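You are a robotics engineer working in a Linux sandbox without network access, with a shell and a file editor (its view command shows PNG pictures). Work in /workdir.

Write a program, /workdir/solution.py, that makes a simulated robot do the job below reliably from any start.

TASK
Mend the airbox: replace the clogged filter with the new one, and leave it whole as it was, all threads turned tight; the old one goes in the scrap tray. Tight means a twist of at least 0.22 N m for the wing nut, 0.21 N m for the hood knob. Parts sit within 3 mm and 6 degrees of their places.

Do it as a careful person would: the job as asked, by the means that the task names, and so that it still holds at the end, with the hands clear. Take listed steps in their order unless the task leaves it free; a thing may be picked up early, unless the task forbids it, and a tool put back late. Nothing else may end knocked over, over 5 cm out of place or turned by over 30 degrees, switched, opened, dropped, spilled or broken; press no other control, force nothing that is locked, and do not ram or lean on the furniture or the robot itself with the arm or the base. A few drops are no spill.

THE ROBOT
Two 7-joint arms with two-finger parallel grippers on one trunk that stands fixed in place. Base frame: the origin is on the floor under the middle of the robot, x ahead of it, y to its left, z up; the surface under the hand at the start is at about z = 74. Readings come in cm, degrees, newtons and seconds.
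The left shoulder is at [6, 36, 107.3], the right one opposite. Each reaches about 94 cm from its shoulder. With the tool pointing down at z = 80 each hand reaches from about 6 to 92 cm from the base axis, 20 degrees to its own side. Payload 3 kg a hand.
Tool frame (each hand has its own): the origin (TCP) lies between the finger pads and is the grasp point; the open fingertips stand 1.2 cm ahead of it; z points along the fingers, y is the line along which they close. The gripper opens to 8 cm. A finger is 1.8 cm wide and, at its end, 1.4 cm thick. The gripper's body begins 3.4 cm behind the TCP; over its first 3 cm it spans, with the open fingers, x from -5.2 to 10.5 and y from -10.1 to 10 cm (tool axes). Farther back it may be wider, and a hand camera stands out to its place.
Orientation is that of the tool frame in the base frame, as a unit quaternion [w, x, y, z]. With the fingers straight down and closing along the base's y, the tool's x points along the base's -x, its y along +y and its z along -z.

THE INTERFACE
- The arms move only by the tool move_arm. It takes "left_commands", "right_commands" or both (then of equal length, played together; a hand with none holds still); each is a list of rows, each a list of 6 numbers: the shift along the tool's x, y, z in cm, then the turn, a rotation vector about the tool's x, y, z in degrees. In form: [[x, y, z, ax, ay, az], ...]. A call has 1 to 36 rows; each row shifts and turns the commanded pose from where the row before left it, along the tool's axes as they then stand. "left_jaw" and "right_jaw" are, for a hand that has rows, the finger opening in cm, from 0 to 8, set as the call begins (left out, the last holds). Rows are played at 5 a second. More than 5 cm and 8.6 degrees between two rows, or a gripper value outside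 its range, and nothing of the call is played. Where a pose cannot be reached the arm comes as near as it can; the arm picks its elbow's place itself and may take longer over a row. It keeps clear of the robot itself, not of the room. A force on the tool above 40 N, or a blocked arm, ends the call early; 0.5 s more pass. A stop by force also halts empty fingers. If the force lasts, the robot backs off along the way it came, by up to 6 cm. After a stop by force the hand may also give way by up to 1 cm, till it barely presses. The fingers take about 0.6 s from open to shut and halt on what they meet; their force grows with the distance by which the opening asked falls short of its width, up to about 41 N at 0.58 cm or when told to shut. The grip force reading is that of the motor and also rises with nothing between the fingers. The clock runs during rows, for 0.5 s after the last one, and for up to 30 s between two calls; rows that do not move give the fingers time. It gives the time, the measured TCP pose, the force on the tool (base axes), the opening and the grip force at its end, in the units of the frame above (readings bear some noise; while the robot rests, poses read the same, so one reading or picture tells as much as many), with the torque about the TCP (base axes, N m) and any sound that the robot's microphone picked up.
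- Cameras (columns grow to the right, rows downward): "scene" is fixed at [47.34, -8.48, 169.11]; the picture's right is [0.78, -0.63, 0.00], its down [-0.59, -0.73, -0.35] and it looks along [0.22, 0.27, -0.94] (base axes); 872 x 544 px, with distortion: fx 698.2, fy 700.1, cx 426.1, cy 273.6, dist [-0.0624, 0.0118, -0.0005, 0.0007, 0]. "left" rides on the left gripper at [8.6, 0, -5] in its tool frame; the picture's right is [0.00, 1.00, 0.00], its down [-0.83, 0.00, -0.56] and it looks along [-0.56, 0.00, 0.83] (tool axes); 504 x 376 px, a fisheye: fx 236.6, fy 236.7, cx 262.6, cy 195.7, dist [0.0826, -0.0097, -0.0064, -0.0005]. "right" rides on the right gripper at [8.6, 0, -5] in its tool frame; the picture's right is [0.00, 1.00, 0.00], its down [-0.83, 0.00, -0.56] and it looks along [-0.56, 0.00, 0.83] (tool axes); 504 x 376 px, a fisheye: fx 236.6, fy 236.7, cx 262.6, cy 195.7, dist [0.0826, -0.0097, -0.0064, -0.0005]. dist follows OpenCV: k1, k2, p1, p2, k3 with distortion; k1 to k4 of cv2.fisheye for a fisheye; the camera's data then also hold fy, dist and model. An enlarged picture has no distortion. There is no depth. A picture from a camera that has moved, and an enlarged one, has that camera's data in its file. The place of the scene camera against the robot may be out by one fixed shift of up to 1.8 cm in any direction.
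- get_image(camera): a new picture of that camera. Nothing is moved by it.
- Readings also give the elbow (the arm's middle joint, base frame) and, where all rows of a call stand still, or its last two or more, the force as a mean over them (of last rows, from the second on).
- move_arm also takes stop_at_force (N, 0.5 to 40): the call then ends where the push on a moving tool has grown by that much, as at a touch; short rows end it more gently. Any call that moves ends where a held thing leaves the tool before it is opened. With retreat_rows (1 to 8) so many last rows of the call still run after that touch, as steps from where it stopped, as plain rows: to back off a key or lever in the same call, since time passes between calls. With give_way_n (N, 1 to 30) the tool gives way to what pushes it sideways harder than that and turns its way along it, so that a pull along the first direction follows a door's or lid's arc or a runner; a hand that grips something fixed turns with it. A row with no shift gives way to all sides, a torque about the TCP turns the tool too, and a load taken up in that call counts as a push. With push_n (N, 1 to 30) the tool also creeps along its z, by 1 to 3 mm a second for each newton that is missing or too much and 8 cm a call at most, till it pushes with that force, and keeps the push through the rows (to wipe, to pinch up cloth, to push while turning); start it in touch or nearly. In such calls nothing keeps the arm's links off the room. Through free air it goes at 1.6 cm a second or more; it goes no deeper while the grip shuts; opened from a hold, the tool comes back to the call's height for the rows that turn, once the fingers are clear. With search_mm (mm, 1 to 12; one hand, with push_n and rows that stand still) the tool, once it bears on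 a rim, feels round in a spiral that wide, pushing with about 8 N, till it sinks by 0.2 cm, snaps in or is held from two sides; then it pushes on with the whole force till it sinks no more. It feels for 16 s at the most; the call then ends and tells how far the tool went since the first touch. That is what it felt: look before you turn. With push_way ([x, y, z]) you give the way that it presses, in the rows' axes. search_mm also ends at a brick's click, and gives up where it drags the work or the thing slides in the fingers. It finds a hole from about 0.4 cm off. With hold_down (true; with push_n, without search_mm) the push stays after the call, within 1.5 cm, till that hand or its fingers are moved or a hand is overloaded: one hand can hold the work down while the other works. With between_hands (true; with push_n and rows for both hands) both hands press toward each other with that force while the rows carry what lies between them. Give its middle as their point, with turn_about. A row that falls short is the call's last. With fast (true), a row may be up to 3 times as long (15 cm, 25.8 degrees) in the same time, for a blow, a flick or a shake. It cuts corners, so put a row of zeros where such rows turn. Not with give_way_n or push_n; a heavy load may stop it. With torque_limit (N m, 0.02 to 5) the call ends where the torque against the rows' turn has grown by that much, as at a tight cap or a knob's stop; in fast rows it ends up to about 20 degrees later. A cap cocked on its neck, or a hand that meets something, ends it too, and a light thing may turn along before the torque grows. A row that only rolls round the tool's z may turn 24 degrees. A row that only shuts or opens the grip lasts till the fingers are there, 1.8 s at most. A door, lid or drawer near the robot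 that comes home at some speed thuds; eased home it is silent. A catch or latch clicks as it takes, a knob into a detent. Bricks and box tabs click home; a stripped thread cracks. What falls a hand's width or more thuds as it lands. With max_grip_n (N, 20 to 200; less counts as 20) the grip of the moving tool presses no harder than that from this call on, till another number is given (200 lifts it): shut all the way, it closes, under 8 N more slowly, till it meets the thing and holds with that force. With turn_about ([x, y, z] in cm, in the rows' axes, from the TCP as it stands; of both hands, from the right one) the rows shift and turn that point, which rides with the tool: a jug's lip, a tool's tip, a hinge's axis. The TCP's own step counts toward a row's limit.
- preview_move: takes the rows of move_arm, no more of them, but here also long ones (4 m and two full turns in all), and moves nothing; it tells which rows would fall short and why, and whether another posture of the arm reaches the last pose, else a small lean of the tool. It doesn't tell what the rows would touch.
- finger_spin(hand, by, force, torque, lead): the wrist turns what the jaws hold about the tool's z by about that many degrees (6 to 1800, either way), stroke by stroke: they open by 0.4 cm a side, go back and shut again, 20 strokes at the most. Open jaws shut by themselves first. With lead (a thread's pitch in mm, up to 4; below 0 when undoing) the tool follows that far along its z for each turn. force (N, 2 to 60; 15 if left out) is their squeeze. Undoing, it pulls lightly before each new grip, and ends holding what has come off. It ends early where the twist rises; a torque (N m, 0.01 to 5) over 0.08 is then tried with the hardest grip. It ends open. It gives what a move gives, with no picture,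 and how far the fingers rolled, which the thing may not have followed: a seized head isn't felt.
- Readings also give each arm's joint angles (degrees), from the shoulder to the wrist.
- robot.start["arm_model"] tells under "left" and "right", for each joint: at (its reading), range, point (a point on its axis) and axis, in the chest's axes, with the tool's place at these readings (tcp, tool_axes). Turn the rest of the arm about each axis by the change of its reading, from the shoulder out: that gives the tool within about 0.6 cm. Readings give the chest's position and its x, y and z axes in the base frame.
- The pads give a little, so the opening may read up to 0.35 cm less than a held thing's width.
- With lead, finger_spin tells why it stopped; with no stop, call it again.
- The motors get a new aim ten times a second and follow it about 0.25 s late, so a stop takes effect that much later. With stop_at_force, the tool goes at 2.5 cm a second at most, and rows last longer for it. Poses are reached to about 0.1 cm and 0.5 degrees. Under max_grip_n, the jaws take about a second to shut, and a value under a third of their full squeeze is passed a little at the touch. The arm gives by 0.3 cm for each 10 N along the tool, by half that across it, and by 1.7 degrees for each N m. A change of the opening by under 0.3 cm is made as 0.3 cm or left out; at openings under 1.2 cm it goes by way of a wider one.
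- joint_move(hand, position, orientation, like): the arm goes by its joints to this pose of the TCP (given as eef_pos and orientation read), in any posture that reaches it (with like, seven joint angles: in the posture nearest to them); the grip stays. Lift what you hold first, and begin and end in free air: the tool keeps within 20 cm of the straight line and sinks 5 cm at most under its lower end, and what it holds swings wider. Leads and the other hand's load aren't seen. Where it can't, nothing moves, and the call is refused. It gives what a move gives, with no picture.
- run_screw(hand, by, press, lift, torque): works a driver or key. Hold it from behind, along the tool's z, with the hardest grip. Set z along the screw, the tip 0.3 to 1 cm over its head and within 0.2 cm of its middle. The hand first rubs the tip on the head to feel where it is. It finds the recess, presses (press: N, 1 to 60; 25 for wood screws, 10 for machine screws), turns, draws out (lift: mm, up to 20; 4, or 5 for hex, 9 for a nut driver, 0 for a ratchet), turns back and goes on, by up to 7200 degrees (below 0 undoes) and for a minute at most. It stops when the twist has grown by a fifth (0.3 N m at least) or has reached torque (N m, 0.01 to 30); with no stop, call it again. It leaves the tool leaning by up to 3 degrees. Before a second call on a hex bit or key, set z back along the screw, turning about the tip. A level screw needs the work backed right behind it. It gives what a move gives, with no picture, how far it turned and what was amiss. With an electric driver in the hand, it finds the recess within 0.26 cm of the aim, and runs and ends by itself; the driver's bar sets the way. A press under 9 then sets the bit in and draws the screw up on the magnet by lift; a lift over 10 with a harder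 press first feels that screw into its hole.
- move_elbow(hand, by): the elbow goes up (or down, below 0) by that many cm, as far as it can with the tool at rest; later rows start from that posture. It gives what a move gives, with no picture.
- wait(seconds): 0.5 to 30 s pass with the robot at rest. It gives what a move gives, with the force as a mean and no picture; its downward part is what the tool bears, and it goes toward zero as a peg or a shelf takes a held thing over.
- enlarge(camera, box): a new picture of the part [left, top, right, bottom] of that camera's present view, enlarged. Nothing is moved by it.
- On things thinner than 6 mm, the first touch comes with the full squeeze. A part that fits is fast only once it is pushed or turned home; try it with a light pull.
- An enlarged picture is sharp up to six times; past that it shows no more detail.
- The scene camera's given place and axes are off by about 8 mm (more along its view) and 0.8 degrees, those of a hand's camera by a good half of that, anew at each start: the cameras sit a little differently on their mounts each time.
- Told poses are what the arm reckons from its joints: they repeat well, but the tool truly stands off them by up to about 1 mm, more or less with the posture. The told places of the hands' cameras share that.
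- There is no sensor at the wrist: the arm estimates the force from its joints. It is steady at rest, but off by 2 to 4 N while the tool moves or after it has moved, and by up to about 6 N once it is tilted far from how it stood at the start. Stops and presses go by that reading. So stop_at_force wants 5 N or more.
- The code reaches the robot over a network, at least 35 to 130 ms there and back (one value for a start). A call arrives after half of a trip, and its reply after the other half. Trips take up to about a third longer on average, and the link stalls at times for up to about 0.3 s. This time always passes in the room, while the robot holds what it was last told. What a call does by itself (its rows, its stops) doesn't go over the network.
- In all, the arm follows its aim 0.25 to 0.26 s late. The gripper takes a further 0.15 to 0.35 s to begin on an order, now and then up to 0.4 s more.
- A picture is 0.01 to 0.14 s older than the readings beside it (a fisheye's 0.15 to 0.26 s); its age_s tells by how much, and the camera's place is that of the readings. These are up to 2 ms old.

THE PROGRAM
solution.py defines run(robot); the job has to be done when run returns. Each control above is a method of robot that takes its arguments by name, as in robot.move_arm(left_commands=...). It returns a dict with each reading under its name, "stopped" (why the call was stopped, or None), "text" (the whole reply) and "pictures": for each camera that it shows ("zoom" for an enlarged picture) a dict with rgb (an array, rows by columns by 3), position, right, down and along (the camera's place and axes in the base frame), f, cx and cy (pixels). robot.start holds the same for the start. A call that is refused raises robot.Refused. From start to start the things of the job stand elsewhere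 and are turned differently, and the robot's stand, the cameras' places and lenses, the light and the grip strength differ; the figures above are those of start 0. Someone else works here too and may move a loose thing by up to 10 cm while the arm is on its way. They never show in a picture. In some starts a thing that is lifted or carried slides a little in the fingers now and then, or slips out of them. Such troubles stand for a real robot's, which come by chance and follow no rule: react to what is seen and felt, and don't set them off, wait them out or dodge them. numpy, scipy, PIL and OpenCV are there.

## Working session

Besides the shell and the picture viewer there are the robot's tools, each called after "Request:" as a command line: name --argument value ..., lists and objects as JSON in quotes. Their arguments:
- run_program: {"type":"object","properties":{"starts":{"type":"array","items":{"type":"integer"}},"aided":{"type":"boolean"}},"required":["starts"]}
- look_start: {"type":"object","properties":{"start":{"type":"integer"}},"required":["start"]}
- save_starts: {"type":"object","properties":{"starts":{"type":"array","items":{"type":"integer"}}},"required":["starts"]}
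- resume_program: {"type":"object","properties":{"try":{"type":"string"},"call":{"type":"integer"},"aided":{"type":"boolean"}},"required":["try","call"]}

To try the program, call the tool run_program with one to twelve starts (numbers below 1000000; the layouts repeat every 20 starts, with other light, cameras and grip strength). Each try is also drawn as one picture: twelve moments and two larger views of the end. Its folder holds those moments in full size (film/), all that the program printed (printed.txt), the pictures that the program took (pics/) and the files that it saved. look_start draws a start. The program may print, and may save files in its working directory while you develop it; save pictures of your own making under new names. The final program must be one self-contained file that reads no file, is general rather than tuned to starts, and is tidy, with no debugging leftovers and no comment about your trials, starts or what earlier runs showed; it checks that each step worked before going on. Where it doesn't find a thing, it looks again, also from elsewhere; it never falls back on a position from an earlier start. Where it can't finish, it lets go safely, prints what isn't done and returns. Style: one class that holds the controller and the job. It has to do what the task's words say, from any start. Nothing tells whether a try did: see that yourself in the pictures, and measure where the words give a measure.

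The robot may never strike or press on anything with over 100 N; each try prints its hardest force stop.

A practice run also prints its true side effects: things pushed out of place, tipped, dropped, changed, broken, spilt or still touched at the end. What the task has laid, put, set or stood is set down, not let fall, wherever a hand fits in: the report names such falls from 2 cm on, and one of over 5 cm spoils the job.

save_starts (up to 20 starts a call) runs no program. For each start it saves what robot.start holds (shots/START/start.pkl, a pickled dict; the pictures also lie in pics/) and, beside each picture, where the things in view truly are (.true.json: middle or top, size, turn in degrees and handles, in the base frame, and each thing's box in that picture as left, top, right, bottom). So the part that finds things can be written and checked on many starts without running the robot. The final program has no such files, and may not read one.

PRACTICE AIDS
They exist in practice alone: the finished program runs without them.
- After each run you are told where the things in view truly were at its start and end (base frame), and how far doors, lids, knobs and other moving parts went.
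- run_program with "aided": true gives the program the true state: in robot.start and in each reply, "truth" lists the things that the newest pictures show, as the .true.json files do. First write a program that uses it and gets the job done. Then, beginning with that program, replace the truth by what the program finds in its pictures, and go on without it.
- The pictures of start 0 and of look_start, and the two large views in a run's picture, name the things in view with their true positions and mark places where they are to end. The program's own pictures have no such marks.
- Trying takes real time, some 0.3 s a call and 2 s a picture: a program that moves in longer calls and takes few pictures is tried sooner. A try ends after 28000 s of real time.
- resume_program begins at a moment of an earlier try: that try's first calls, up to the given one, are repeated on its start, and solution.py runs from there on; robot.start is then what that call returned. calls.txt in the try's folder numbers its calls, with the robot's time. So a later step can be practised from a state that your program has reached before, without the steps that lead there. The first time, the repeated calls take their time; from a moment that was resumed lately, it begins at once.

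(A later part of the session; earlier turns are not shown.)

```bash
cd /workdir; sed -n 1,340p src/c_job.py
```

```text
# The job

BOARD_TOP = 75.4            # about; the true height is felt
STUD_TIP = 13.0             # above the board
LEAFLET_FOOT, LEAFLET_SLOPE = 12, 0.47  # behind the airbox
SHOULDER = np.array([6, 36, 107.3])
YAW_WINDOW = 122            # the wrist turns this far to either side of its middle
GOOD_MATCH = 0.42
TIGHT = 0.55                # N m as read, which is up to 0.2 off
TOUCH = 6                   # N
ATTEMPTS = 10

DARK, BRIGHT, RED, YELLOW, BLUE = np.array([[-0.33, -0.33, -0.33], [0.8, 0.4, 0.4], [0.6, -0.4, -0.2],
                                            [0.5, 0.1, -0.6], [-0.6, -0.3, 0.3]])


def make_thing(name, shape, colour, seat=0, period=180, width=0, opening=0, grip=0, lean=0, ahead=0,
               thread_top=None, pitch=0):
    """Seat and thread_top are heights of its foot on the airbox. It looks the same after a turn by period.

    It is held across its y, `grip` above its foot and `ahead` toward the camera, with the tool at that lean.
    """
    return SimpleNamespace(pose=None, **locals())


class AirboxJob:
    def __init__(self, robot):
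        self.robot = robot
        self.readings = robot.start
        self.right, self.left = self.hands = [self.make_hand('right', 1), self.make_hand('left', -1)]
        self.board = frame((0, 0, BOARD_TOP))
        self.base_seen_by = None
        self.base = make_thing('airbox base', BASE, DARK)
        self.tray = make_thing('scrap tray', TRAY, BLUE)
        self.knob = make_thing('hood knob', KNOB, DARK, seat=12.1, period=60, width=2.93, opening=5, grip=1.45,
                               thread_top=12.6, pitch=0.08)
        self.hood = make_thing('hood', HOOD, RED, seat=4.2, width=5.77, opening=8, grip=5.8)
        self.nut = make_thing('wing nut', NUT, YELLOW, seat=10.0, width=3.28, opening=5, grip=1.42,
                              thread_top=10.55, pitch=0.09)
        self.plate = make_thing('retaining plate', PLATE, BRIGHT, seat=8.4, width=1.9, opening=4, grip=2.0)
        self.old, self.new = (make_thing(name, FILTER, colour, seat=4.2, width=4.34, opening=6.5, grip=3.7, lean=-25,
                                         ahead=1.2) for name, colour in (('old filter', DARK), ('new filter', YELLOW)))
        self.things = [self.base, self.tray, self.knob, self.hood, self.nut, self.plate, self.old, self.new]

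    def run(self):
        steps = [('find the airbox', self.survey),
                 ('find the scrap tray', self.find, self.tray),
                 ('find the new filter', self.find, self.new),
                 *[(f'take off the {part.name}', self.set_aside, part)
                   for part in (self.knob, self.hood, self.nut, self.plate)],
                 ('put the old filter in the tray', self.scrap),
                 *[(f'fit the {part.name}', self.mount, part) for part in (self.new, self.plate, self.nut)],
                 ('tighten the wing nut', self.tighten, self.nut),
                 *[(f'fit the {part.name}', self.mount, part) for part in (self.hood, self.knob)],
                 ('tighten the hood knob', self.tighten, self.knob),
                 ('check that the old filter is still in the tray', self.scrap)]
        try:
            while steps:
                self.persist(*steps[0])
                steps.pop(0)
            print('Done: the airbox has its new filter and is closed tight; the old filter is in the tray.')
        except (RuntimeError, self.robot.Refused) as trouble:
            print(f'Stopped: {trouble}. Not done:', ', '.join(step[0] for step in steps))
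        self.withdraw()

    def persist(self, words, step, *arguments):
        """Repeat a step until it reports that it sees its work done."""
        for _ in range(ATTEMPTS):
            try:
                if step(*arguments):
                    return
            except InterruptedError as trouble:
                print(f'Trying again to {words}: {trouble}.')
        raise RuntimeError(f'could not {words}')

    def withdraw(self):
        """Set down what is still held and take both hands clear."""
        for hand in self.hands:
            for action in (self.set_down, self.park):
                try:
                    action(hand)
                except (InterruptedError, RuntimeError, self.robot.Refused) as trouble:
                    print(f'The {hand.name} hand could not withdraw: {trouble}.')

    # Steps

    def survey(self):
        """Find the airbox, and learn from it how the hand cameras sit and how high the board is."""
        guess = self.sight_hood()
        hands = sorted(self.hands, key=lambda hand: -norm(hand.shoulder - guess[:3, 3]))
        orbits = [self.orbit(hand, guess) for hand in hands]
        match, _, pose = calibrate(orbits[-1], guess, 1)
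        if match < GOOD_MATCH:
            raise InterruptedError('the hood was not seen clearly')
        pose = frame([*pose[:2, 3], self.feel_hood_top(hands[-1], pose) - 7.9], yaw_of(pose))
        for hand, shots in zip(hands, orbits):
            match, error, seen = calibrate(shots, pose, 0.02)
            if match < GOOD_MATCH:
                raise InterruptedError(f'the {hand.name} camera did not show the hood clearly')
            hand.camera_error = hand.camera_error @ error
        self.base.pose = frame(seen[:3, 3] - [0, 0, self.hood.seat], yaw_of(seen))
        self.board = frame(self.base.pose[:3, 3], wrap(yaw_of(seen) + 90, 180))
        for part in (self.old, self.plate, self.nut, self.hood, self.knob):
            part.pose = self.base.pose @ frame((0, 0, part.seat))
        return True

    def set_aside(self, part):
        return self.bring(part, self.free_places, self.stands_aside)

    def scrap(self):
        if not self.holder(self.old):
            self.find(self.tray)
        return self.bring(self.old, self.tray_places, self.lies_in_tray)

    def mount(self, part):
        return self.bring(part, self.seat_places, self.sits_on_airbox)

    def tighten(self, part):
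        if not self.mount(part):
            return False
        hand = self.nearest_hand(self.base.pose[:3, 3])
        room = self.height(part) - part.seat
        felt_tight = self.screw_down(hand, part, 360 * room / part.pitch + 900)
        self.find(part)
        return felt_tight and self.sits_on_airbox(part) and self.height(part) < part.seat + 0.17

    def bring(self, part, places, arrived):
        """Look whether a part has arrived; if not, take it to one of the places."""
        hand = self.holder(part)
        if not hand:
            self.find(part)
            if arrived(part):
                return True
            hand, grasp = self.plan(part, places(part)) or self.plan(part, self.free_places(part)) or (None, None)
            if not hand:
                raise InterruptedError(f'no hand can take the {part.name} as it lies')
            if places == self.seat_places and self.base_seen_by is not hand:
                self.locate_base(hand, self.views(hand, self.base))
            if part.thread_top and self.on_stud(part):
                self.unscrew(hand, part)
            else:
                self.pick(hand, part, grasp)
            self.lift(hand)
        goal = self.best_place(hand, places(part))
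        if goal is None:
            self.set_down(hand)
        else:
            self.place(hand, goal)
        return False

    # Where things are and where they may go

    def holder(self, part):
        return next((hand for hand in self.hands if hand.load is part), None)

    def standing(self, *apart):
        """The things whose places are known, apart from some and from those in the hands."""
        return [thing for thing in self.things
                if thing.pose is not None and not self.holder(thing) and not any(thing is other for other in apart)]

    def bodies_near(self, thing, place):
        return [(other.shape, other.pose) for other in self.standing(thing) if norm(other.pose[:2, 3] - place[:2]) < 16]

    def height(self, part):
        return part.pose[2, 3] - self.board[2, 3]

    def over_airbox(self, pose):
        return norm(pose[:2, 3] - self.base.pose[:2, 3]) < 2.5 and pose[2, 3] > self.board[2, 3] + 3

    def on_stud(self, part):
        return (norm(offset(self.base.pose, part.pose)[:2]) < 0.4 and tilt_of(part.pose) < 20
                and part.seat - 0.4 < self.height(part) < STUD_TIP - 0.15)

    def sits_on_airbox(self, part):
        if part.thread_top:
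            return self.on_stud(part) and self.height(part) < part.thread_top + 0.25 and tilt_of(part.pose) < 8
        return (norm(offset(self.base.pose, part.pose)[:2]) < 0.27 and abs(self.height(part) - part.seat) < 0.2
                and abs(wrap(yaw_of(part.pose) - yaw_of(self.base.pose), 180)) < 5 and tilt_of(part.pose) < 3)

    def stands_aside(self, part):
        return tilt_of(part.pose) < 5 and self.height(part) < 0.6 and norm(offset(self.base.pose, part.pose)[:2]) > 6

    def lies_in_tray(self, part):
        points = apply(inv(self.tray.pose) @ part.pose, part.shape.hull)
        return np.all(np.abs(points[:, :2]) < [6.7, 5.2]) and points[:, 2].min() < 0.8

    def seat_places(self, part):
        turns = range(0, 360, 30 if part.thread_top else 180)
        return [self.base.pose @ frame((0, 0, part.thread_top or part.seat), turn) for turn in turns]

    def tray_places(self, part):
        return [self.tray.pose @ frame((0, 0, 0.4), turn) for turn in range(0, 360, 30)]

    def free_places(self, part):
        """Upright poses on the board, near the airbox but with room round them for a hand."""
        def crowding(spot):
            total = 0.1 * norm(spot - self.base.pose[:3, 3])
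            for other in self.standing(part):
                big = [thing.shape is HOOD or thing.shape is FILTER for thing in (part, other)]
                wanted = 19 if self.hood is part or self.hood is other else 14 if any(big) else 8.5
                if other is self.base or self.over_airbox(other.pose):
                    wanted = (17 if big[0] else 11) * (other is self.base)
                elif other is self.tray:
                    wanted = 8 + 1.3 * part.shape.radius
                total += max(0, wanted - norm(spot[:2] - other.pose[:2, 3]))
            return total

        spots = [apply(self.board, np.array([x, y, 0])) for x in (-11.5, -6, 0) for y in np.arange(-25, 26, 2.5)]
        spots = [spot for spot in spots if norm(spot - self.base.pose[:3, 3]) > 9]
        return [frame(spot, turn) for spot in sorted(spots, key=crowding)[:8] for turn in range(0, 360, 30)]

    # Choosing hands and grasps

    def nearest_hand(self, place):
        return min(self.hands, key=lambda hand: norm(hand.shoulder - place))

    def middle_yaw(self, hand, place):
        x, y = place[:2] - hand.shoulder[:2]
        return np.degrees(np.arctan2(y, x)) + 45 * hand.side

    def aim_for(self, hand, tool):
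        return aim_of(tool, self.middle_yaw(hand, tool[:3, 3]))

    def stretch(self, hand, tool):
        """How much nearer the tool would have to be for the arm to reach it."""
        x, y, z = apply(inv(tool), hand.shoulder)
        return np.hypot(z + 20.7, np.hypot(x, y) - 8.8) - 71.3

    def effort(self, hand, tool, part, pose):
        """How awkward it is for a hand to hold a part with the tool at this pose; infinite where it cannot."""
        aim = self.aim_for(hand, tool)
        twist = abs(aim[3] - self.middle_yaw(hand, aim))
        stretch = max(self.stretch(hand, tool),
                      self.stretch(hand, tool_pose(at_height(aim, self.clear_height(tool, part, pose)))))
        if stretch > 0 or twist > YAW_WINDOW:
            return np.inf
        x, _, z = apply(inv(self.board) @ tool, hand_corners(part.opening)).T
        if z.min() < min(0, pose[2, 3] - self.board[2, 3]) + 0.05:
            return np.inf
        gap = np.min((z + 1.4 - LEAFLET_SLOPE * (x - LEAFLET_FOOT))[x > LEAFLET_FOOT], initial=3)
        near = [thing for thing in self.standing(part) if not (self.over_airbox(pose) and (
            thing is self.base or self.over_airbox(thing.pose)))]
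        if near:
            points = np.vstack([apply(thing.pose, thing.shape.points) for thing in near])
            gap = min(gap, hand_gaps(tool, part.opening, points).min())
        if gap < 0.25:
            return np.inf
        return 2 * max(0, 2 - gap) + 0.2 * max(0, stretch + 8) + 0.01 * abs(aim[3]) + 0.02 * (abs(aim[4]) + abs(aim[5]))

    def grasps(self, part):
        """Tool poses in the part's axes, the usual ones first."""
        for lean in (part.lean, part.lean + 25, part.lean - 15):
            for turn in range(0, 360, part.period):
                grasp = frame(yaw=turn) @ tool_pose([-part.ahead, 0, part.grip, 0, lean, 0])
                yield 3 * (lean != part.lean), grasp

    def rank_places(self, hand, part, grasp, places):
        """(effort, pose) of the easiest of the places; those early in the list are preferred."""
        best = np.inf, None
        for index, pose in enumerate(places):
            if 0.01 * index < best[0] and self.fits_hand(part, grasp, pose):
                effort = 0.01 * index + self.effort(hand, pose @ grasp, part, pose)
                best = (effort, pose) if effort < best[0] else best
        return best

    def fits_hand(self, part, grasp, pose):
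        """Whether the palm keeps clear of the stud."""
        tip = apply(self.base.pose, np.array([[0, 0, STUD_TIP]]))
        return not self.over_airbox(pose) or hand_gaps(pose @ grasp, part.opening, tip)[2:].min() > 0

    def plan(self, part, places):
        """The hand and grasp that take a part to one of the places most easily, or None."""
        best = np.inf, None
        for hand in self.hands:
            for effort, grasp in self.grasps(part):
                effort += self.effort(hand, part.pose @ grasp, part, part.pose)
                if effort < best[0] and self.fits_hand(part, grasp, part.pose):
                    effort += self.rank_places(hand, part, grasp, places)[0]
                    best = (effort, (hand, grasp)) if effort < best[0] else best
        return best[1]

    def best_place(self, hand, places):
        return self.rank_places(hand, hand.load, inv(hand.held), places)[1]

    # Handling

    def pick(self, hand, part, grasp):
        aim = self.aim_for(hand, part.pose @ grasp)
        top = self.board[2, 3] + STUD_TIP if self.over_airbox(part.pose) else 0
        self.travel(hand, at_height(aim, max(top, highest(part.shape, part.pose)) + 3), part.opening)
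        match, pose = fit([self.look(hand, part)], part.shape, [part.pose], (0.3, 0.3, 0.05, 0.5, 0.5, 3),
                          self.bodies_near(part, aim))
        if match < 0.75 * GOOD_MATCH or norm(pose[:3, 3] - part.pose[:3, 3]) > 0.35:
            raise InterruptedError(f'the {part.name} is no longer where it was')
        self.approach(hand, aim)
        self.grip(hand, part, part.width)

    def approach(self, hand, aim):
        if self.move(hand, aim, pace=0.4, stop_at_force=TOUCH + 2) and hand.aim[2] > aim[2] + 0.3:
            raise InterruptedError('the hand touched something on its way down')

    def grip(self, hand, part, width):
        if abs(self.set_jaws(hand, 0) - width) > 0.3:
            self.set_jaws(hand, part.opening)
            raise InterruptedError(f'the fingers did not close squarely on the {part.name}')
        held = inv(self.measured(hand)) @ part.pose
        held[1, 3] -= apply(held, part.shape.centre)[1]
        hand.load, hand.held, hand.width = part, held, self.reading(hand, 'grip_width')

    def release(self, hand):
        part, hand.load = hand.load, None
        part.pose = self.measured(hand) @ hand.held
        self.set_jaws(hand, part.opening)

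    def lift(self, hand):
        """Draw the held part straight up until it is clear of the stud and of all else."""
        pose = self.measured(hand) @ hand.held
        if self.over_airbox(pose):
            self.base_seen_by = None
        height = self.clear_height(self.measured(hand), hand.load, pose)
        self.move(hand, at_height(hand.aim, height), pace=0.6 if self.over_airbox(pose) else 2)

    def check_hold(self, hand):
        """See how the part sits in the fingers."""
        part, tool = hand.load, self.measured(hand)
        part.pose = tool @ hand.held
        shot = self.look(hand, part)
        for scale in (1, 3):
            spread = 0.2 * scale, 0.04, 0.2 * scale, 1, 4 * scale, 1
            match, pose = fit([shot], part.shape, [part.pose], spread, self.bodies_near(part, tool[:3, 3]), tool)
            if match > GOOD_MATCH:
                hand.held = inv(tool) @ pose
                return

    def place(self, hand, goal):
        """Lower the held part onto a pose by feel and let go."""
        part = hand.load
        seating = self.over_airbox(goal)
        aim = self.aim_for(hand, goal @ inv(hand.held))
```

```bash
cd /workdir; sed -n 341,700p src/c_job.py
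```

```text
        start = self.board[2, 3] + STUD_TIP + 1.2 - goal[2, 3] if seating else 4
        self.travel(hand, at_height(aim, aim[2] + start))
        for shift in ((0, 0), (0, 0), (0.12, 0), (-0.12, 0), (0, 0.12), (0, -0.12)):
            self.check_hold(hand)
            aim = self.aim_for(hand, frame((*shift, 0)) @ goal @ inv(hand.held))
            self.move(hand, at_height(aim, max(hand.aim[2], aim[2] + 0.8)), pace=0.5)
            if hand.aim[2] < aim[2] + 2 or not self.move(hand, at_height(aim, aim[2] + 1.8), pace=0.4,
                                                         stop_at_force=TOUCH):
                self.move(hand, at_height(aim, aim[2] - 0.6), pace=0.15, stop_at_force=TOUCH)
            short = self.measured(hand)[2, 3] - aim[2]
            threaded = seating and part.thread_top and goal[2, 3] + short < self.board[2, 3] + STUD_TIP - 0.5
            if short < 0.22 or threaded or not seating and short < 0.6:
                self.release(hand)
                return
            self.move(hand, at_height(hand.aim, hand.aim[2] + 0.9), pace=0.3)
        self.lift(hand)
        self.set_down(hand)
        raise InterruptedError(f'the {part.name} did not go home')

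    def set_down(self, hand):
        if hand.load:
            goal = self.best_place(hand, self.free_places(hand.load))
            if goal is None:
                raise RuntimeError(f'there is no room to set down the {hand.load.name}')
            self.place(hand, goal)

    # Threads

    def grip_to_turn(self, hand, part, way):
        """Take a part on its thread at the start of a stroke (way 1 undoes, -1 tightens); gives the stroke's end.

        Near its seat the wing nut is taken by the hub, which bears more twist than the wing tips.
        """
        by_hub = part is self.nut and self.height(part) < part.seat + 0.2
        middle = self.middle_yaw(hand, self.base.pose[:3, 3])
        first = middle - way * YAW_WINDOW
        yaw = first + way * ((way * (yaw_of(part.pose) + 90 * by_hub - first)) % part.period)
        aim = np.r_[part.pose[:2, 3], part.pose[2, 3] + part.grip, yaw, 0, 0]
        if norm(hand.aim[:3] - aim[:3]) > 0.6:
            self.travel(hand, at_height(aim, self.board[2, 3] + STUD_TIP + 3.5), part.opening)
            self.approach(hand, aim)
        else:
            self.move(hand, aim)
        self.grip(hand, part, 1.4 if by_hub else part.width)
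        return middle + way * YAW_WINDOW

    def twist(self, hand, yaw, spin=20, **limits):
        """Turn the held part to a yaw of the hand, rising or sinking with its thread; gives the angle turned."""
        part, before = hand.load, hand.aim[3]
        foot = self.height(part)
        rise = np.clip(foot + (yaw - before) / 360 * part.pitch, min(foot, part.seat), max(foot, part.thread_top)) - foot
        self.move(hand, np.r_[part.pose[:2, 3], hand.aim[2] + rise, yaw, 0, 0], spin=spin, **limits)
        turned = hand.aim[3] - before
        part.pose = frame([*part.pose[:2, 3], part.pose[2, 3] + rise * turned / (yaw - before + 1e-9)],
                          yaw_of(part.pose) + turned)
        return turned

    def end_stroke(self, hand):
        part, hand.load = hand.load, None
        self.set_jaws(hand, part.opening)

    def unscrew(self, hand, part):
        """Turn a part off its thread and keep hold of it."""
        to_go = 360 * max(part.thread_top - self.height(part), 0) / part.pitch + 360
        while to_go > -1500:
            to_go -= self.twist(hand, self.grip_to_turn(hand, part, 1))
            if to_go <= 0 and self.comes_free(hand, self.hood if part is self.knob else self.plate):
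                return
            self.end_stroke(hand)
        raise InterruptedError(f'the {part.name} does not come off its thread')

    def comes_free(self, hand, below):
        """Lift the held part a little; if the part below rises with it, lower it again."""
        start, heights = hand.aim, []
        for rise in (0, 0.5):
            self.move(hand, at_height(start, start[2] + rise), pace=0.15)
            others = self.bodies_near(below, start) + [(hand.load.shape, self.measured(hand) @ hand.held)]
            _, pose = fit([self.look(hand, below)], below.shape, [below.pose], (0.1, 0.1, 0.25, 0.3, 0.3, 2), others)
            heights.append(pose[2, 3])
        if heights[1] - heights[0] < 0.17:
            return True
        self.move(hand, start, pace=0.15)
        return False

    def screw_down(self, hand, part, most):
        """Turn a part down its thread, by `most` degrees at most; tells whether the twist rose to tight."""
        while most > 0:
            end = self.grip_to_turn(hand, part, -1)
            near_seat = self.height(part) < part.seat + 0.2
            most += self.twist(hand, end, spin=8 if near_seat else 20, torque_limit=0.45)
            while hand.aim[3] > end + 7 and self.reading(hand, 'torque')[2] < TIGHT:
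                most += self.twist(hand, hand.aim[3] - 7)
            tight = self.reading(hand, 'torque')[2] >= TIGHT
            self.end_stroke(hand)
            if tight:
                return True
        return False

    # Seeing

    def picture(self, camera):
        self.call('wait', seconds=0.5)
        return self.call('get_image', camera=camera)['pictures'][camera]

    def fingers(self, hand):
        tool, half = self.measured(hand), self.reading(hand, 'grip_width') / 2
        return [(FINGER, tool @ frame(yaw=turn) @ frame((0, half, 0))) for turn in (0, 180)]

    def zoom(self, hand, centre, radius):
        """An enlarged shot of a ball's worth of space."""
        self.call('wait', seconds=0.5)
        camera = self.measured(hand) @ hand.mount @ hand.camera_error
        pixels = project(hand.lens, camera, centre + radius * np.r_[camera[:3, :2].T, -camera[:3, :2].T])
        size = np.array(hand.lens['rgb'].shape[1::-1]) - 1
        half = np.clip(np.ptp(pixels, axis=0).max() / 2, 42, size[1] // 2)
        middle = np.clip((pixels.min(0) + pixels.max(0)) / 2, half, size - half)
        box = [int(edge) for edge in np.r_[middle - half, middle + half]]
        picture = self.call('enlarge', camera=hand.name, box=box)['pictures']['zoom']
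        told = self.measured(hand) @ hand.mount
        return make_shot(picture, told @ hand.camera_error @ inv(told) @ camera_pose(picture), self.fingers(hand))

    def look(self, hand, thing):
        return self.zoom(hand, apply(thing.pose, thing.shape.centre), thing.shape.radius + 1.2)

    def above(self, hand, place, height, yaw):
        """An aim over a place, or as near to that as the arm reaches."""
        aim = np.r_[place[:2], self.board[2, 3] + height, yaw, 0, 0]
        back = hand.shoulder[:2] - aim[:2]
        aim[:2] += back / norm(back) * 1.1 * max(0, self.stretch(hand, tool_pose(aim)) + 1)
        return aim

    def views(self, hand, thing):
        """Two shots of a thing from different sides, from where it is least hidden."""
        centre = apply(thing.pose, thing.shape.centre)
        points, others = apply(thing.pose, thing.shape.points), self.bodies_near(thing, centre)
        middle = self.middle_yaw(hand, centre)
        aims = [self.above(hand, centre, 17.5, yaw) for yaw in range(-225, 226, 45) if abs(yaw - middle) < YAW_WINDOW]
        costs = [np.mean(hidden((tool_pose(aim) @ hand.mount)[:3, 3], points, others)) + abs(aim[3]) / 400
                 for aim in aims]
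        pair = min(((a, b) for a, b in itertools.combinations(range(len(aims)), 2) if 2 <= b - a <= 4),
                   key=lambda pair: costs[pair[0]] + costs[pair[1]])
        shots = []
        for index in sorted(pair, key=lambda index: abs(aims[index][3] - hand.aim[3])):
            self.travel(hand, aims[index], 8)
            shots.append(self.look(hand, self.base if self.over_airbox(thing.pose) else thing))
        return shots

    def recognise(self, thing, shots, guesses, spread):
        """Fit a thing to shots and note its pose if it matches well; a thing that is nearly level is taken as level."""
        others = self.bodies_near(thing, guesses[0][:3, 3])
        match, pose = fit(shots, thing.shape, guesses, spread, others)
        if match < GOOD_MATCH:
            return False
        if thing.shape is FILTER and tilt_of(pose) > 90:
            pose = pose @ frame((0, 0, 4.6), roll=180)
        if tilt_of(pose) < 2.5:
            level = frame(apply(pose, thing.shape.centre) - thing.shape.centre, yaw_of(pose))
            _, pose = fit(shots, thing.shape, [level], (0.1, 0.1, 0.1, 0.01, 0.01, 1), others)
        thing.pose = pose
        return True

    def locate_base(self, hand, shots):
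        if self.recognise(self.base, shots, [self.base.pose], (0.2, 0.2, 0.1, 1, 1, 1.5)):
            self.base_seen_by = hand

    def confirm(self, thing):
        """Look for a thing round its last known pose."""
        hand = self.nearest_hand(thing.pose[:3, 3])
        shots = self.views(hand, thing)
        guesses = [thing.pose @ frame(yaw=turn) for turn in range(0, thing.period, 20)]
        found = self.recognise(thing, shots, guesses, (0.5, 0.5, 0.4, 3, 3, 6))
        if self.over_airbox(thing.pose):
            self.locate_base(hand, shots)
        return found

    def find(self, thing):
        """Note where a thing is now: where it was last, or else anywhere on and round the board."""
        if thing.pose is not None and self.confirm(thing):
            return True
        last = self.board[:3, 3] if thing.pose is None else thing.pose[:3, 3]
        stations = [apply(self.board, np.array([x, y, 0])) for x in (-12, 0) for y in (-20, 0, 20)]
        for station in sorted(stations, key=lambda station: norm(station + [8, 0, 0] - last)):
            hand = self.nearest_hand(station)
            self.travel(hand, self.above(hand, station, 28, 0), 8)
            for spot in self.likely_spots(hand, thing):
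                guesses = [frame(spot, turn) @ pose for turn in range(0, 360, 24)
                           for pose in ([np.eye(4)] if thing is self.tray else resting_poses(thing.shape))]
                spread = 0.5 + 0.1 * thing.shape.radius
                shot = self.zoom(hand, spot + [0, 0, thing.shape.centre[2]], thing.shape.radius + 3 * spread)
                if self.recognise(thing, [shot], guesses, (spread, spread, 0.1, 3, 3, 6)):
                    if self.confirm(thing):
                        return True
                    break
        raise InterruptedError(f'the {thing.name} was not found')

    def likely_spots(self, hand, thing):
        picture = self.picture(hand.name)
        x, y = np.meshgrid(np.arange(-26, 14, 0.25), np.arange(-40, 40, 0.25))
        rise = np.array([0, 0, min(thing.shape.centre[2], 3)])
        grid = apply(self.board, np.dstack([x, y, 0 * x])) + rise
        bodies = [(other.shape, other.pose) for other in self.standing(thing)] + self.fingers(hand)
        return [spot - rise for spot in colour_spots(picture, camera_pose(picture) @ hand.camera_error, grid, bodies,
                                                     thing)]

    def sight_hood(self):
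        """The rough pose of the hood, from any camera that shows it."""
        foot = self.board[2, 3] + self.hood.seat
        for camera in ('scene', 'right', 'left'):
            picture = self.picture(camera)
            for pixel in red_patches(picture)[:3]:
                place = point_seen(picture, pixel, foot + 4.5)
                hand = max(self.hands, key=lambda hand: norm(hand.shoulder - place))
                if self.stretch(hand, tool_pose([*place, 0, 0, 0])) > 15:
                    continue
                self.travel(hand, self.above(hand, place, 28, 0), 8)
                guesses = [frame([*place[:2], foot], turn) for turn in range(0, 180, 20)]
                match, pose = fit([self.zoom(hand, place, 11)], HOOD, guesses, (1.6, 1.6, 0.6, 0.5, 0.5, 5), [])
                if match > GOOD_MATCH:
                    return frame([*pose[:2, 3], foot], yaw_of(pose))
        for hand in self.hands:
            self.park(hand)
        raise InterruptedError('no camera shows the hood')

    def orbit(self, hand, pose):
        """Shots of the hood from all sides, at two heights."""
        centre, shots = apply(pose, HOOD.centre), []
        toward = hand.shoulder - centre
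        place = centre + 4 * toward / norm(toward)
        for turn, height in ((-115, 27), (-60, 20), (0, 27), (60, 20), (115, 24)):
            self.travel(hand, self.above(hand, place, height, self.middle_yaw(hand, place) + turn * hand.side), 8)
            shots.append(self.zoom(hand, centre, 8.5))
        return shots

    def feel_hood_top(self, hand, pose):
        """The height of the hood's top, touched with a fingertip on either side of the knob."""
        middle = self.middle_yaw(hand, pose[:3, 3])
        aim = np.r_[pose[:2, 3], pose[2, 3] + 7.9 + 1.2, middle + wrap(yaw_of(pose) + 90 - middle, 180), 0, 0]
        self.travel(hand, at_height(aim, aim[2] + 4.5), 4.8)
        if not self.move(hand, at_height(aim, aim[2] - 2.5), pace=0.2, stop_at_force=TOUCH):
            raise InterruptedError('the hood was not felt')
        return self.measured(hand)[2, 3] - 1.2

    # Moving

    def make_hand(self, name, side):
        hand = SimpleNamespace(name=name, side=side, shoulder=SHOULDER * [1, -side, 1], load=None, held=None, width=0,
                               camera_error=np.eye(4), lens=self.robot.start['pictures'][name])
        hand.ordered = self.measured(hand)
        hand.aim = self.aim_for(hand, hand.ordered)
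        hand.mount = inv(hand.ordered) @ camera_pose(hand.lens)
        return hand

    def call(self, control, **arguments):
        reply = getattr(self.robot, control)(**arguments)
        if 'left_eef_pos' in reply:
            self.readings = reply
        return reply

    def reading(self, hand, name):
        return self.readings[f'{hand.name}_{name}']

    def measured(self, hand):
        pose = frame(self.reading(hand, 'eef_pos'))
        pose[:3, :3] = Rotation.from_quat(np.roll(self.reading(hand, 'orientation'), -1)).as_matrix()
        return pose

    def set_jaws(self, hand, opening):
        self.call('move_arm', **{f'{hand.name}_commands': [[0] * 6], f'{hand.name}_jaw': opening})
        return self.reading(hand, 'grip_width')

    def move(self, hand, aim, pace=3.5, spin=8, opening=None, **limits):
        """Go straight to an aim, by `pace` cm and `spin` degrees a row at most; tells whether a limit stopped it."""
        start, change = hand.aim, aim - hand.aim
        count = np.ceil(max(norm(change[:3]) / pace, norm(change[3:]) / spin, 1))
        if norm(change[:3]) > 0.07 * count or norm(start[4:]) + norm(aim[4:]) > 0.4:
            count = max(count, np.ceil(norm(change[3:]) / 8))
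        if opening is not None:
            limits[f'{hand.name}_jaw'] = opening
        way = start + np.outer(np.arange(1, count + 1) / count, change)
        for first in range(0, len(way), 36):
            rows = []
            for hand.aim in way[first:first + 36]:
                rows.append(np.round(offset(hand.ordered, tool_pose(hand.aim)), 2).tolist())
                hand.ordered = hand.ordered @ nudge(rows[-1])
            stopped = self.call('move_arm', **{f'{hand.name}_commands': rows}, **limits)['stopped']
            tool = self.measured(hand)
            missed = norm(offset(tool, hand.ordered) / [1, 1, 1, 4, 4, 4]) > 1.2
            if stopped or missed:
                turn = Rotation.from_matrix(tool[:3, :3])
                nearest = min([start, *way], key=lambda point: (
                    turn.inv() * Rotation.from_matrix(tool_pose(point)[:3, :3])).magnitude())
                hand.ordered, hand.aim = tool, aim_of(tool, nearest[3])
            if hand.load and ('left the tool' in str(stopped) or self.reading(hand, 'grip_width') < hand.width - 0.7):
                part = hand.load
                self.release(hand)
                raise InterruptedError(f'the {part.name} slipped out of the fingers')
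            if stopped and any(limit in limits for limit in ('stop_at_force', 'torque_limit')):
                return True
            if stopped or missed:
                raise InterruptedError(f'the {hand.name} arm did not get through ({stopped or "it fell short"})')
        return False

    def clear_height(self, tool, part=None, pose=None):
        """The height of the TCP at which a hand in this attitude, and a part in it, pass over everything."""
        top = max([self.board[2, 3] + STUD_TIP] + [highest(thing.shape, thing.pose) for thing in self.standing(part)])
        bottom = apply(tool, hand_corners(8))[:, 2].min()
        if part:
            bottom = min(bottom, lowest(part.shape, pose))
        return top + 1.2 + tool[2, 3] - bottom

    def rise(self, hand, *aims):
        """Go straight up to where the hand can pass over everything on its way to the aims; gives that height."""
        tools = [tool_pose(aim) for aim in (hand.aim, *aims)]
        height = max(self.clear_height(tool, hand.load, tool @ hand.held if hand.load else None) for tool in tools)
        if hand.aim[2] < height - 0.3:
            self.move(hand, at_height(hand.aim, height), pace=2)
        return height

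    def park(self, hand):
        aim = np.array([40, -45 * hand.side, 108, 0, 0, 0.0])
        if norm(hand.aim - aim) > 3:
            self.rise(hand, aim)
            self.move(hand, aim)

    def travel(self, hand, aim, opening=None):
        """With the other hand out of the way, pass over everything to an aim and feel the way down to it."""
        self.park(self.left if hand is self.right else self.right)
        height = max(self.rise(hand, aim), aim[2])
        self.move(hand, at_height(aim, height), pace=2.5 if hand.load else 3.5, opening=opening)
        if height > aim[2] + 0.01 and self.move(hand, aim, pace=0.5, stop_at_force=TOUCH + 4):
            raise InterruptedError('the hand touched something on its way down')


def run(robot):
    AirboxJob(robot).run()
```

```bash
cd /workdir; cat src/d_dev.py; cat dev/v.py; cat dev/show.py; cat dev/ed.py
```

```text
# ---- development wrapper ----
import pickle, time, os, sys, traceback
np.set_printoptions(precision=2, suppress=True, linewidth=220)
TN={'hood':'red airbox hood','retaining plate':'filter retaining plate','old filter':'clogged filter'}
LOGF=open('dev.txt','w'); MOVF=open('moves.txt','w')
def say(*a):
    print(*a,file=LOGF,flush=True)
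_fit=fit
FITS=[]
def fit(shots,shape,guesses,spread,others,pivot=None):
    m,p=_fit(shots,shape,guesses,spread,others,pivot)
    name=[k for k,v in globals().items() if v is shape and k.isupper()][0]
    FITS.append(dict(shots=[s.i for s in shots],shape=name,guesses=guesses,spread=spread,pivot=pivot,match=m,pose=p,
        others=[([k for k,v in globals().items() if v is s and k.isupper()][0],T) for s,T in others],caller=sys._getframe(1).f_code.co_name))
    say('      fit#%d'%(len(FITS)-1),FITS[-1]['caller'],name,FITS[-1]['shots'],'m %.2f'%m,p[:3,3],'yaw %.1f tilt %.1f'%(yaw_of(p),tilt_of(p)))
    return m,p
class Dev(AirboxJob):
    def __init__(s,robot):
        s.truth={}; s.log=[]; s.n=0; s.depth=0; s.t0=time.time()
        if RESUME:
            d=pickle.load(open(RESUME,'rb')); s.__dict__.update(d); s.robot=robot; s.log=[]; s.readings=robot.start if 'left_eef_pos' in robot.start else s.readings
            for t in s.things: t.shape=globals()[t.shape]
            ref=AirboxJob.__new__(AirboxJob)
        else: super().__init__(robot); s.stepno=0
        s.skip=s.stepno; s.stepno=0
    def call(s,control,**kw):
        r=super().call(control,**kw); s.n+=1
        for t in r.get('truth',[]) or []:
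            if 'centre' in t: s.truth[t['name']]=t
        if r.get('stopped'): say('      stop:',r['stopped'][:110])
        if 'sound' in str(r.get('text')) or 'thud' in str(r.get('text')) or 'crack' in str(r.get('text')): say('      TEXT',[l for l in r['text'].split('\n') if 'sound' in l or 'thud' in l or 'crack' in l])
        return r
    def keep(s,pic,**kw):
        pic=dict(pic); pic['png']=cv2.imencode('.jpg',pic.pop('rgb'),[1,97,cv2.IMWRITE_JPEG_SAMPLING_FACTOR,cv2.IMWRITE_JPEG_SAMPLING_FACTOR_444])[1]
        s.log.append(dict(pic=pic,truth=dict(s.truth),tag=sys._getframe(2).f_code.co_name+'<'+sys._getframe(3).f_code.co_name,**kw)); return len(s.log)-1
    def zoom(s,hand,c,r):
        sh=super().zoom(hand,c,r); sh.i=s.keep(sh.picture,camera=sh.camera,hand=hand.name,tool=s.measured(hand),w=s.reading(hand,'grip_width'),err=hand.camera_error); return sh
    def picture(s,cam):
        p=super().picture(cam); h=[h for h in s.hands if h.name==cam]
        s.keep(p,hand=cam,board=s.board,things={t.name:t.pose for t in s.things},**(dict(camera=camera_pose(p)@h[0].camera_error,tool=s.measured(h[0]),w=s.reading(h[0],'grip_width')) if h else {})); return p
    def err(s,thing,pose=None):
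        t=s.truth.get(TN.get(thing.name,thing.name)); pose=thing.pose if pose is None else pose
        if not t or pose is None: return ''
        hh=apply(pose,np.array([0,0,t['size'][2]/2]))
        return 'err %s yaw %.0f tilt %.0f/%d'%(hh-t['centre'],wrap(yaw_of(pose)-t['yaw']-(90 if thing is s.nut else 0),thing.period),tilt_of(pose),t['tilt'])
    def stamp(s): return '[%d %.0fs %.0fr]'%(s.n,s.readings['t'],time.time()-s.t0)
    def snapshot(s,name):
        shapes=[t.shape for t in s.things]
        for t in s.things: t.shape=[k for k,v in globals().items() if v is t.shape and k.isupper()][0]
        pickle.dump({k:v for k,v in s.__dict__.items() if k not in('robot','log','t0')},open('state_%s.pkl'%name,'wb'))
        for t,sh in zip(s.things,shapes): t.shape=sh
    def persist(s,words,step,*a):
        if s.stepno<s.skip: s.stepno+=1; return
        if s.stepno>=STOP: raise RuntimeError('dev stop')
        def once(*a):
            s.snapshot('%04d'%s.n); say(s.stamp(),'STEP',s.stepno,words)
            try: return step(*a)
            except InterruptedError as e: say(s.stamp(),'  !!',e); raise
            finally: s.save()
        super().persist(words,once,*a); s.stepno+=1
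    def save(s): pickle.dump(s.log,open('log.pkl','wb')); pickle.dump(FITS,open('fits.pkl','wb'))
    def find(s,t):
        r=super().find(t); say('   found',t.name,t.pose[:3,3]-s.board[:3,3],s.err(t),'| base',s.err(s.base) if s.over_airbox(t.pose) else ''); return r
    def survey(s):
        r=super().survey(); say('   survey',s.base.pose[:3,3],yaw_of(s.base.pose),s.err(s.hood),*[offset(np.eye(4),h.camera_error) for h in s.hands]); return r
    def feel_hood_top(s,h,p):
        z=super().feel_hood_top(h,p); say('   touch',z,'guess',p[2,3]+7.9,s.reading(h,'wrist_force')); return z
    def grip(s,h,part,w):
        e=s.measured(h)[:3,3]-h.aim[:3]
        try: super().grip(h,part,w)
        finally: say('   grip',h.name,part.name,h.aim,'e',e,'w',s.reading(h,'grip_width'),'h %.2f'%s.height(part))
    def check_hold(s,h):
        before=h.held; super().check_hold(h); say('   hold',h.load.name,'change',offset(np.eye(4),h.held@inv(before)),s.err(h.load,s.measured(h)@h.held))
    def release(s,h):
        say('   release',h.load.name,h.aim,(s.measured(h)@h.held)[:3,3]-s.base.pose[:3,3],'F',s.reading(h,'wrist_force')); super().release(h)
    def move(s,h,aim,**kw):
        a=h.aim
        try: return super().move(h,aim,**kw)
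        finally: print(s.n,h.name,sys._getframe(1).f_code.co_name,bool(h.load),'d',aim-a,'e',s.measured(h)[:3,3]-h.aim[:3],offset(h.ordered,s.measured(h))[3:],'stop' if s.readings['stopped'] else '',s.reading(h,'wrist_force'),s.reading(h,'joint angles')[6],file=MOVF,flush=True)
    def twist(s,h,yaw,**kw):
        r=super().twist(h,yaw,**kw); say('      twist %.0f'%r,'Tz',s.reading(h,'torque')[2],'F',s.reading(h,'wrist_force'),'w',s.reading(h,'grip_width')); return r
RESUME=None; STOP=99
def run(robot):
    d=Dev(robot)
    try: d.run()
    except Exception: say(traceback.format_exc()); raise
    finally: say(d.stamp(),'END'); d.save()
import sys; sys.path.insert(0,'/workdir/dev')
exec(open('/workdir/src/a_geometry.py').read()+open('/workdir/src/b_vision.py').read())
import lg, time, pickle
np.set_printoptions(precision=2, suppress=True, linewidth=200)
SH={'hood knob':KNOB,'red airbox hood':HOOD,'wing nut':NUT,'filter retaining plate':PLATE,'clogged filter':FILTER,'new filter':FILTER,'airbox base':BASE,'scrap tray':TRAY}
def true_pose(t): return frame([*t['centre'][:2],t['foot_top_z'][0]],t['yaw']+(90 if t['name']=='wing nut' else 0))
def draw(shot,bodies,others=(),scale=1):
    im=cv2.resize(shot.picture['rgb'],None,fx=scale,fy=scale,interpolation=cv2.INTER_CUBIC)
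    for m,T in bodies:
        o=outline(shot,m,T,others,6)
        for u,r in zip(o.pixels,o.weights): cv2.circle(im,tuple(np.round(((u+.5)*scale-.5)*16).astype(int)),16,(0,0,255) if r==1 else (255,0,255),-1,cv2.LINE_AA,4)
    return im
def load(run):
    import glob
    run=glob.glob(f'/workdir/runs/{run}*')[0] if not run.startswith('/') else run
    L=pickle.load(open(run+'/log.pkl','rb')); F=pickle.load(open(run+'/fits.pkl','rb'))
    return L,F
def shot_of(e):
    pic=dict(e['pic']); pic['rgb']=cv2.imdecode(pic['png'],1)
    scr=[(FINGER,e['tool']@frame(yaw=t)@frame((0,e['w']/2,0))) for t in (0,180)] if 'tool' in e else []
    return make_shot(pic,e.get('camera',camera_pose(pic)),scr)
def oth(f): return [(globals()[k],T) for k,T in f['others']]
def show(items,cols=4,w=400):
    ims=[];lab=[]
    for run,ids in items:
        L,F=load(run)
        for i in ids:
            if isinstance(i,str): e=L[int(i[1:])]; ims.append(cv2.imdecode(e['pic']['png'],1)); lab.append(i+' '+e['tag']); continue
            f=F[i]
            for k in f['shots']:
                ims.append(draw(shot_of(L[k]),[(globals()[f['shape']],f['pose'])],oth(f))); lab.append('%s #%d %.2f'%(run,i,f['match']))
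    lg.sheet(ims,cols,w,lab)
exec(open('/workdir/dev/v.py').read())
# show.py COLS W run id id ... run id ...
items=[]
for a in sys.argv[3:]:
    if '_' in a: items.append((a,[]))
    else: items[-1][1].append(a if a[0]=='p' else int(a))
show(items,int(sys.argv[1]),int(sys.argv[2]))
def sub(path,*pairs):
    s=open('/workdir/src/'+path).read()
    for a,b in zip(pairs[::2],pairs[1::2]):
        assert s.count(a)==1,(s.count(a),a)
        s=s.replace(a,b)
    open('/workdir/src/'+path,'w').write(s)
```

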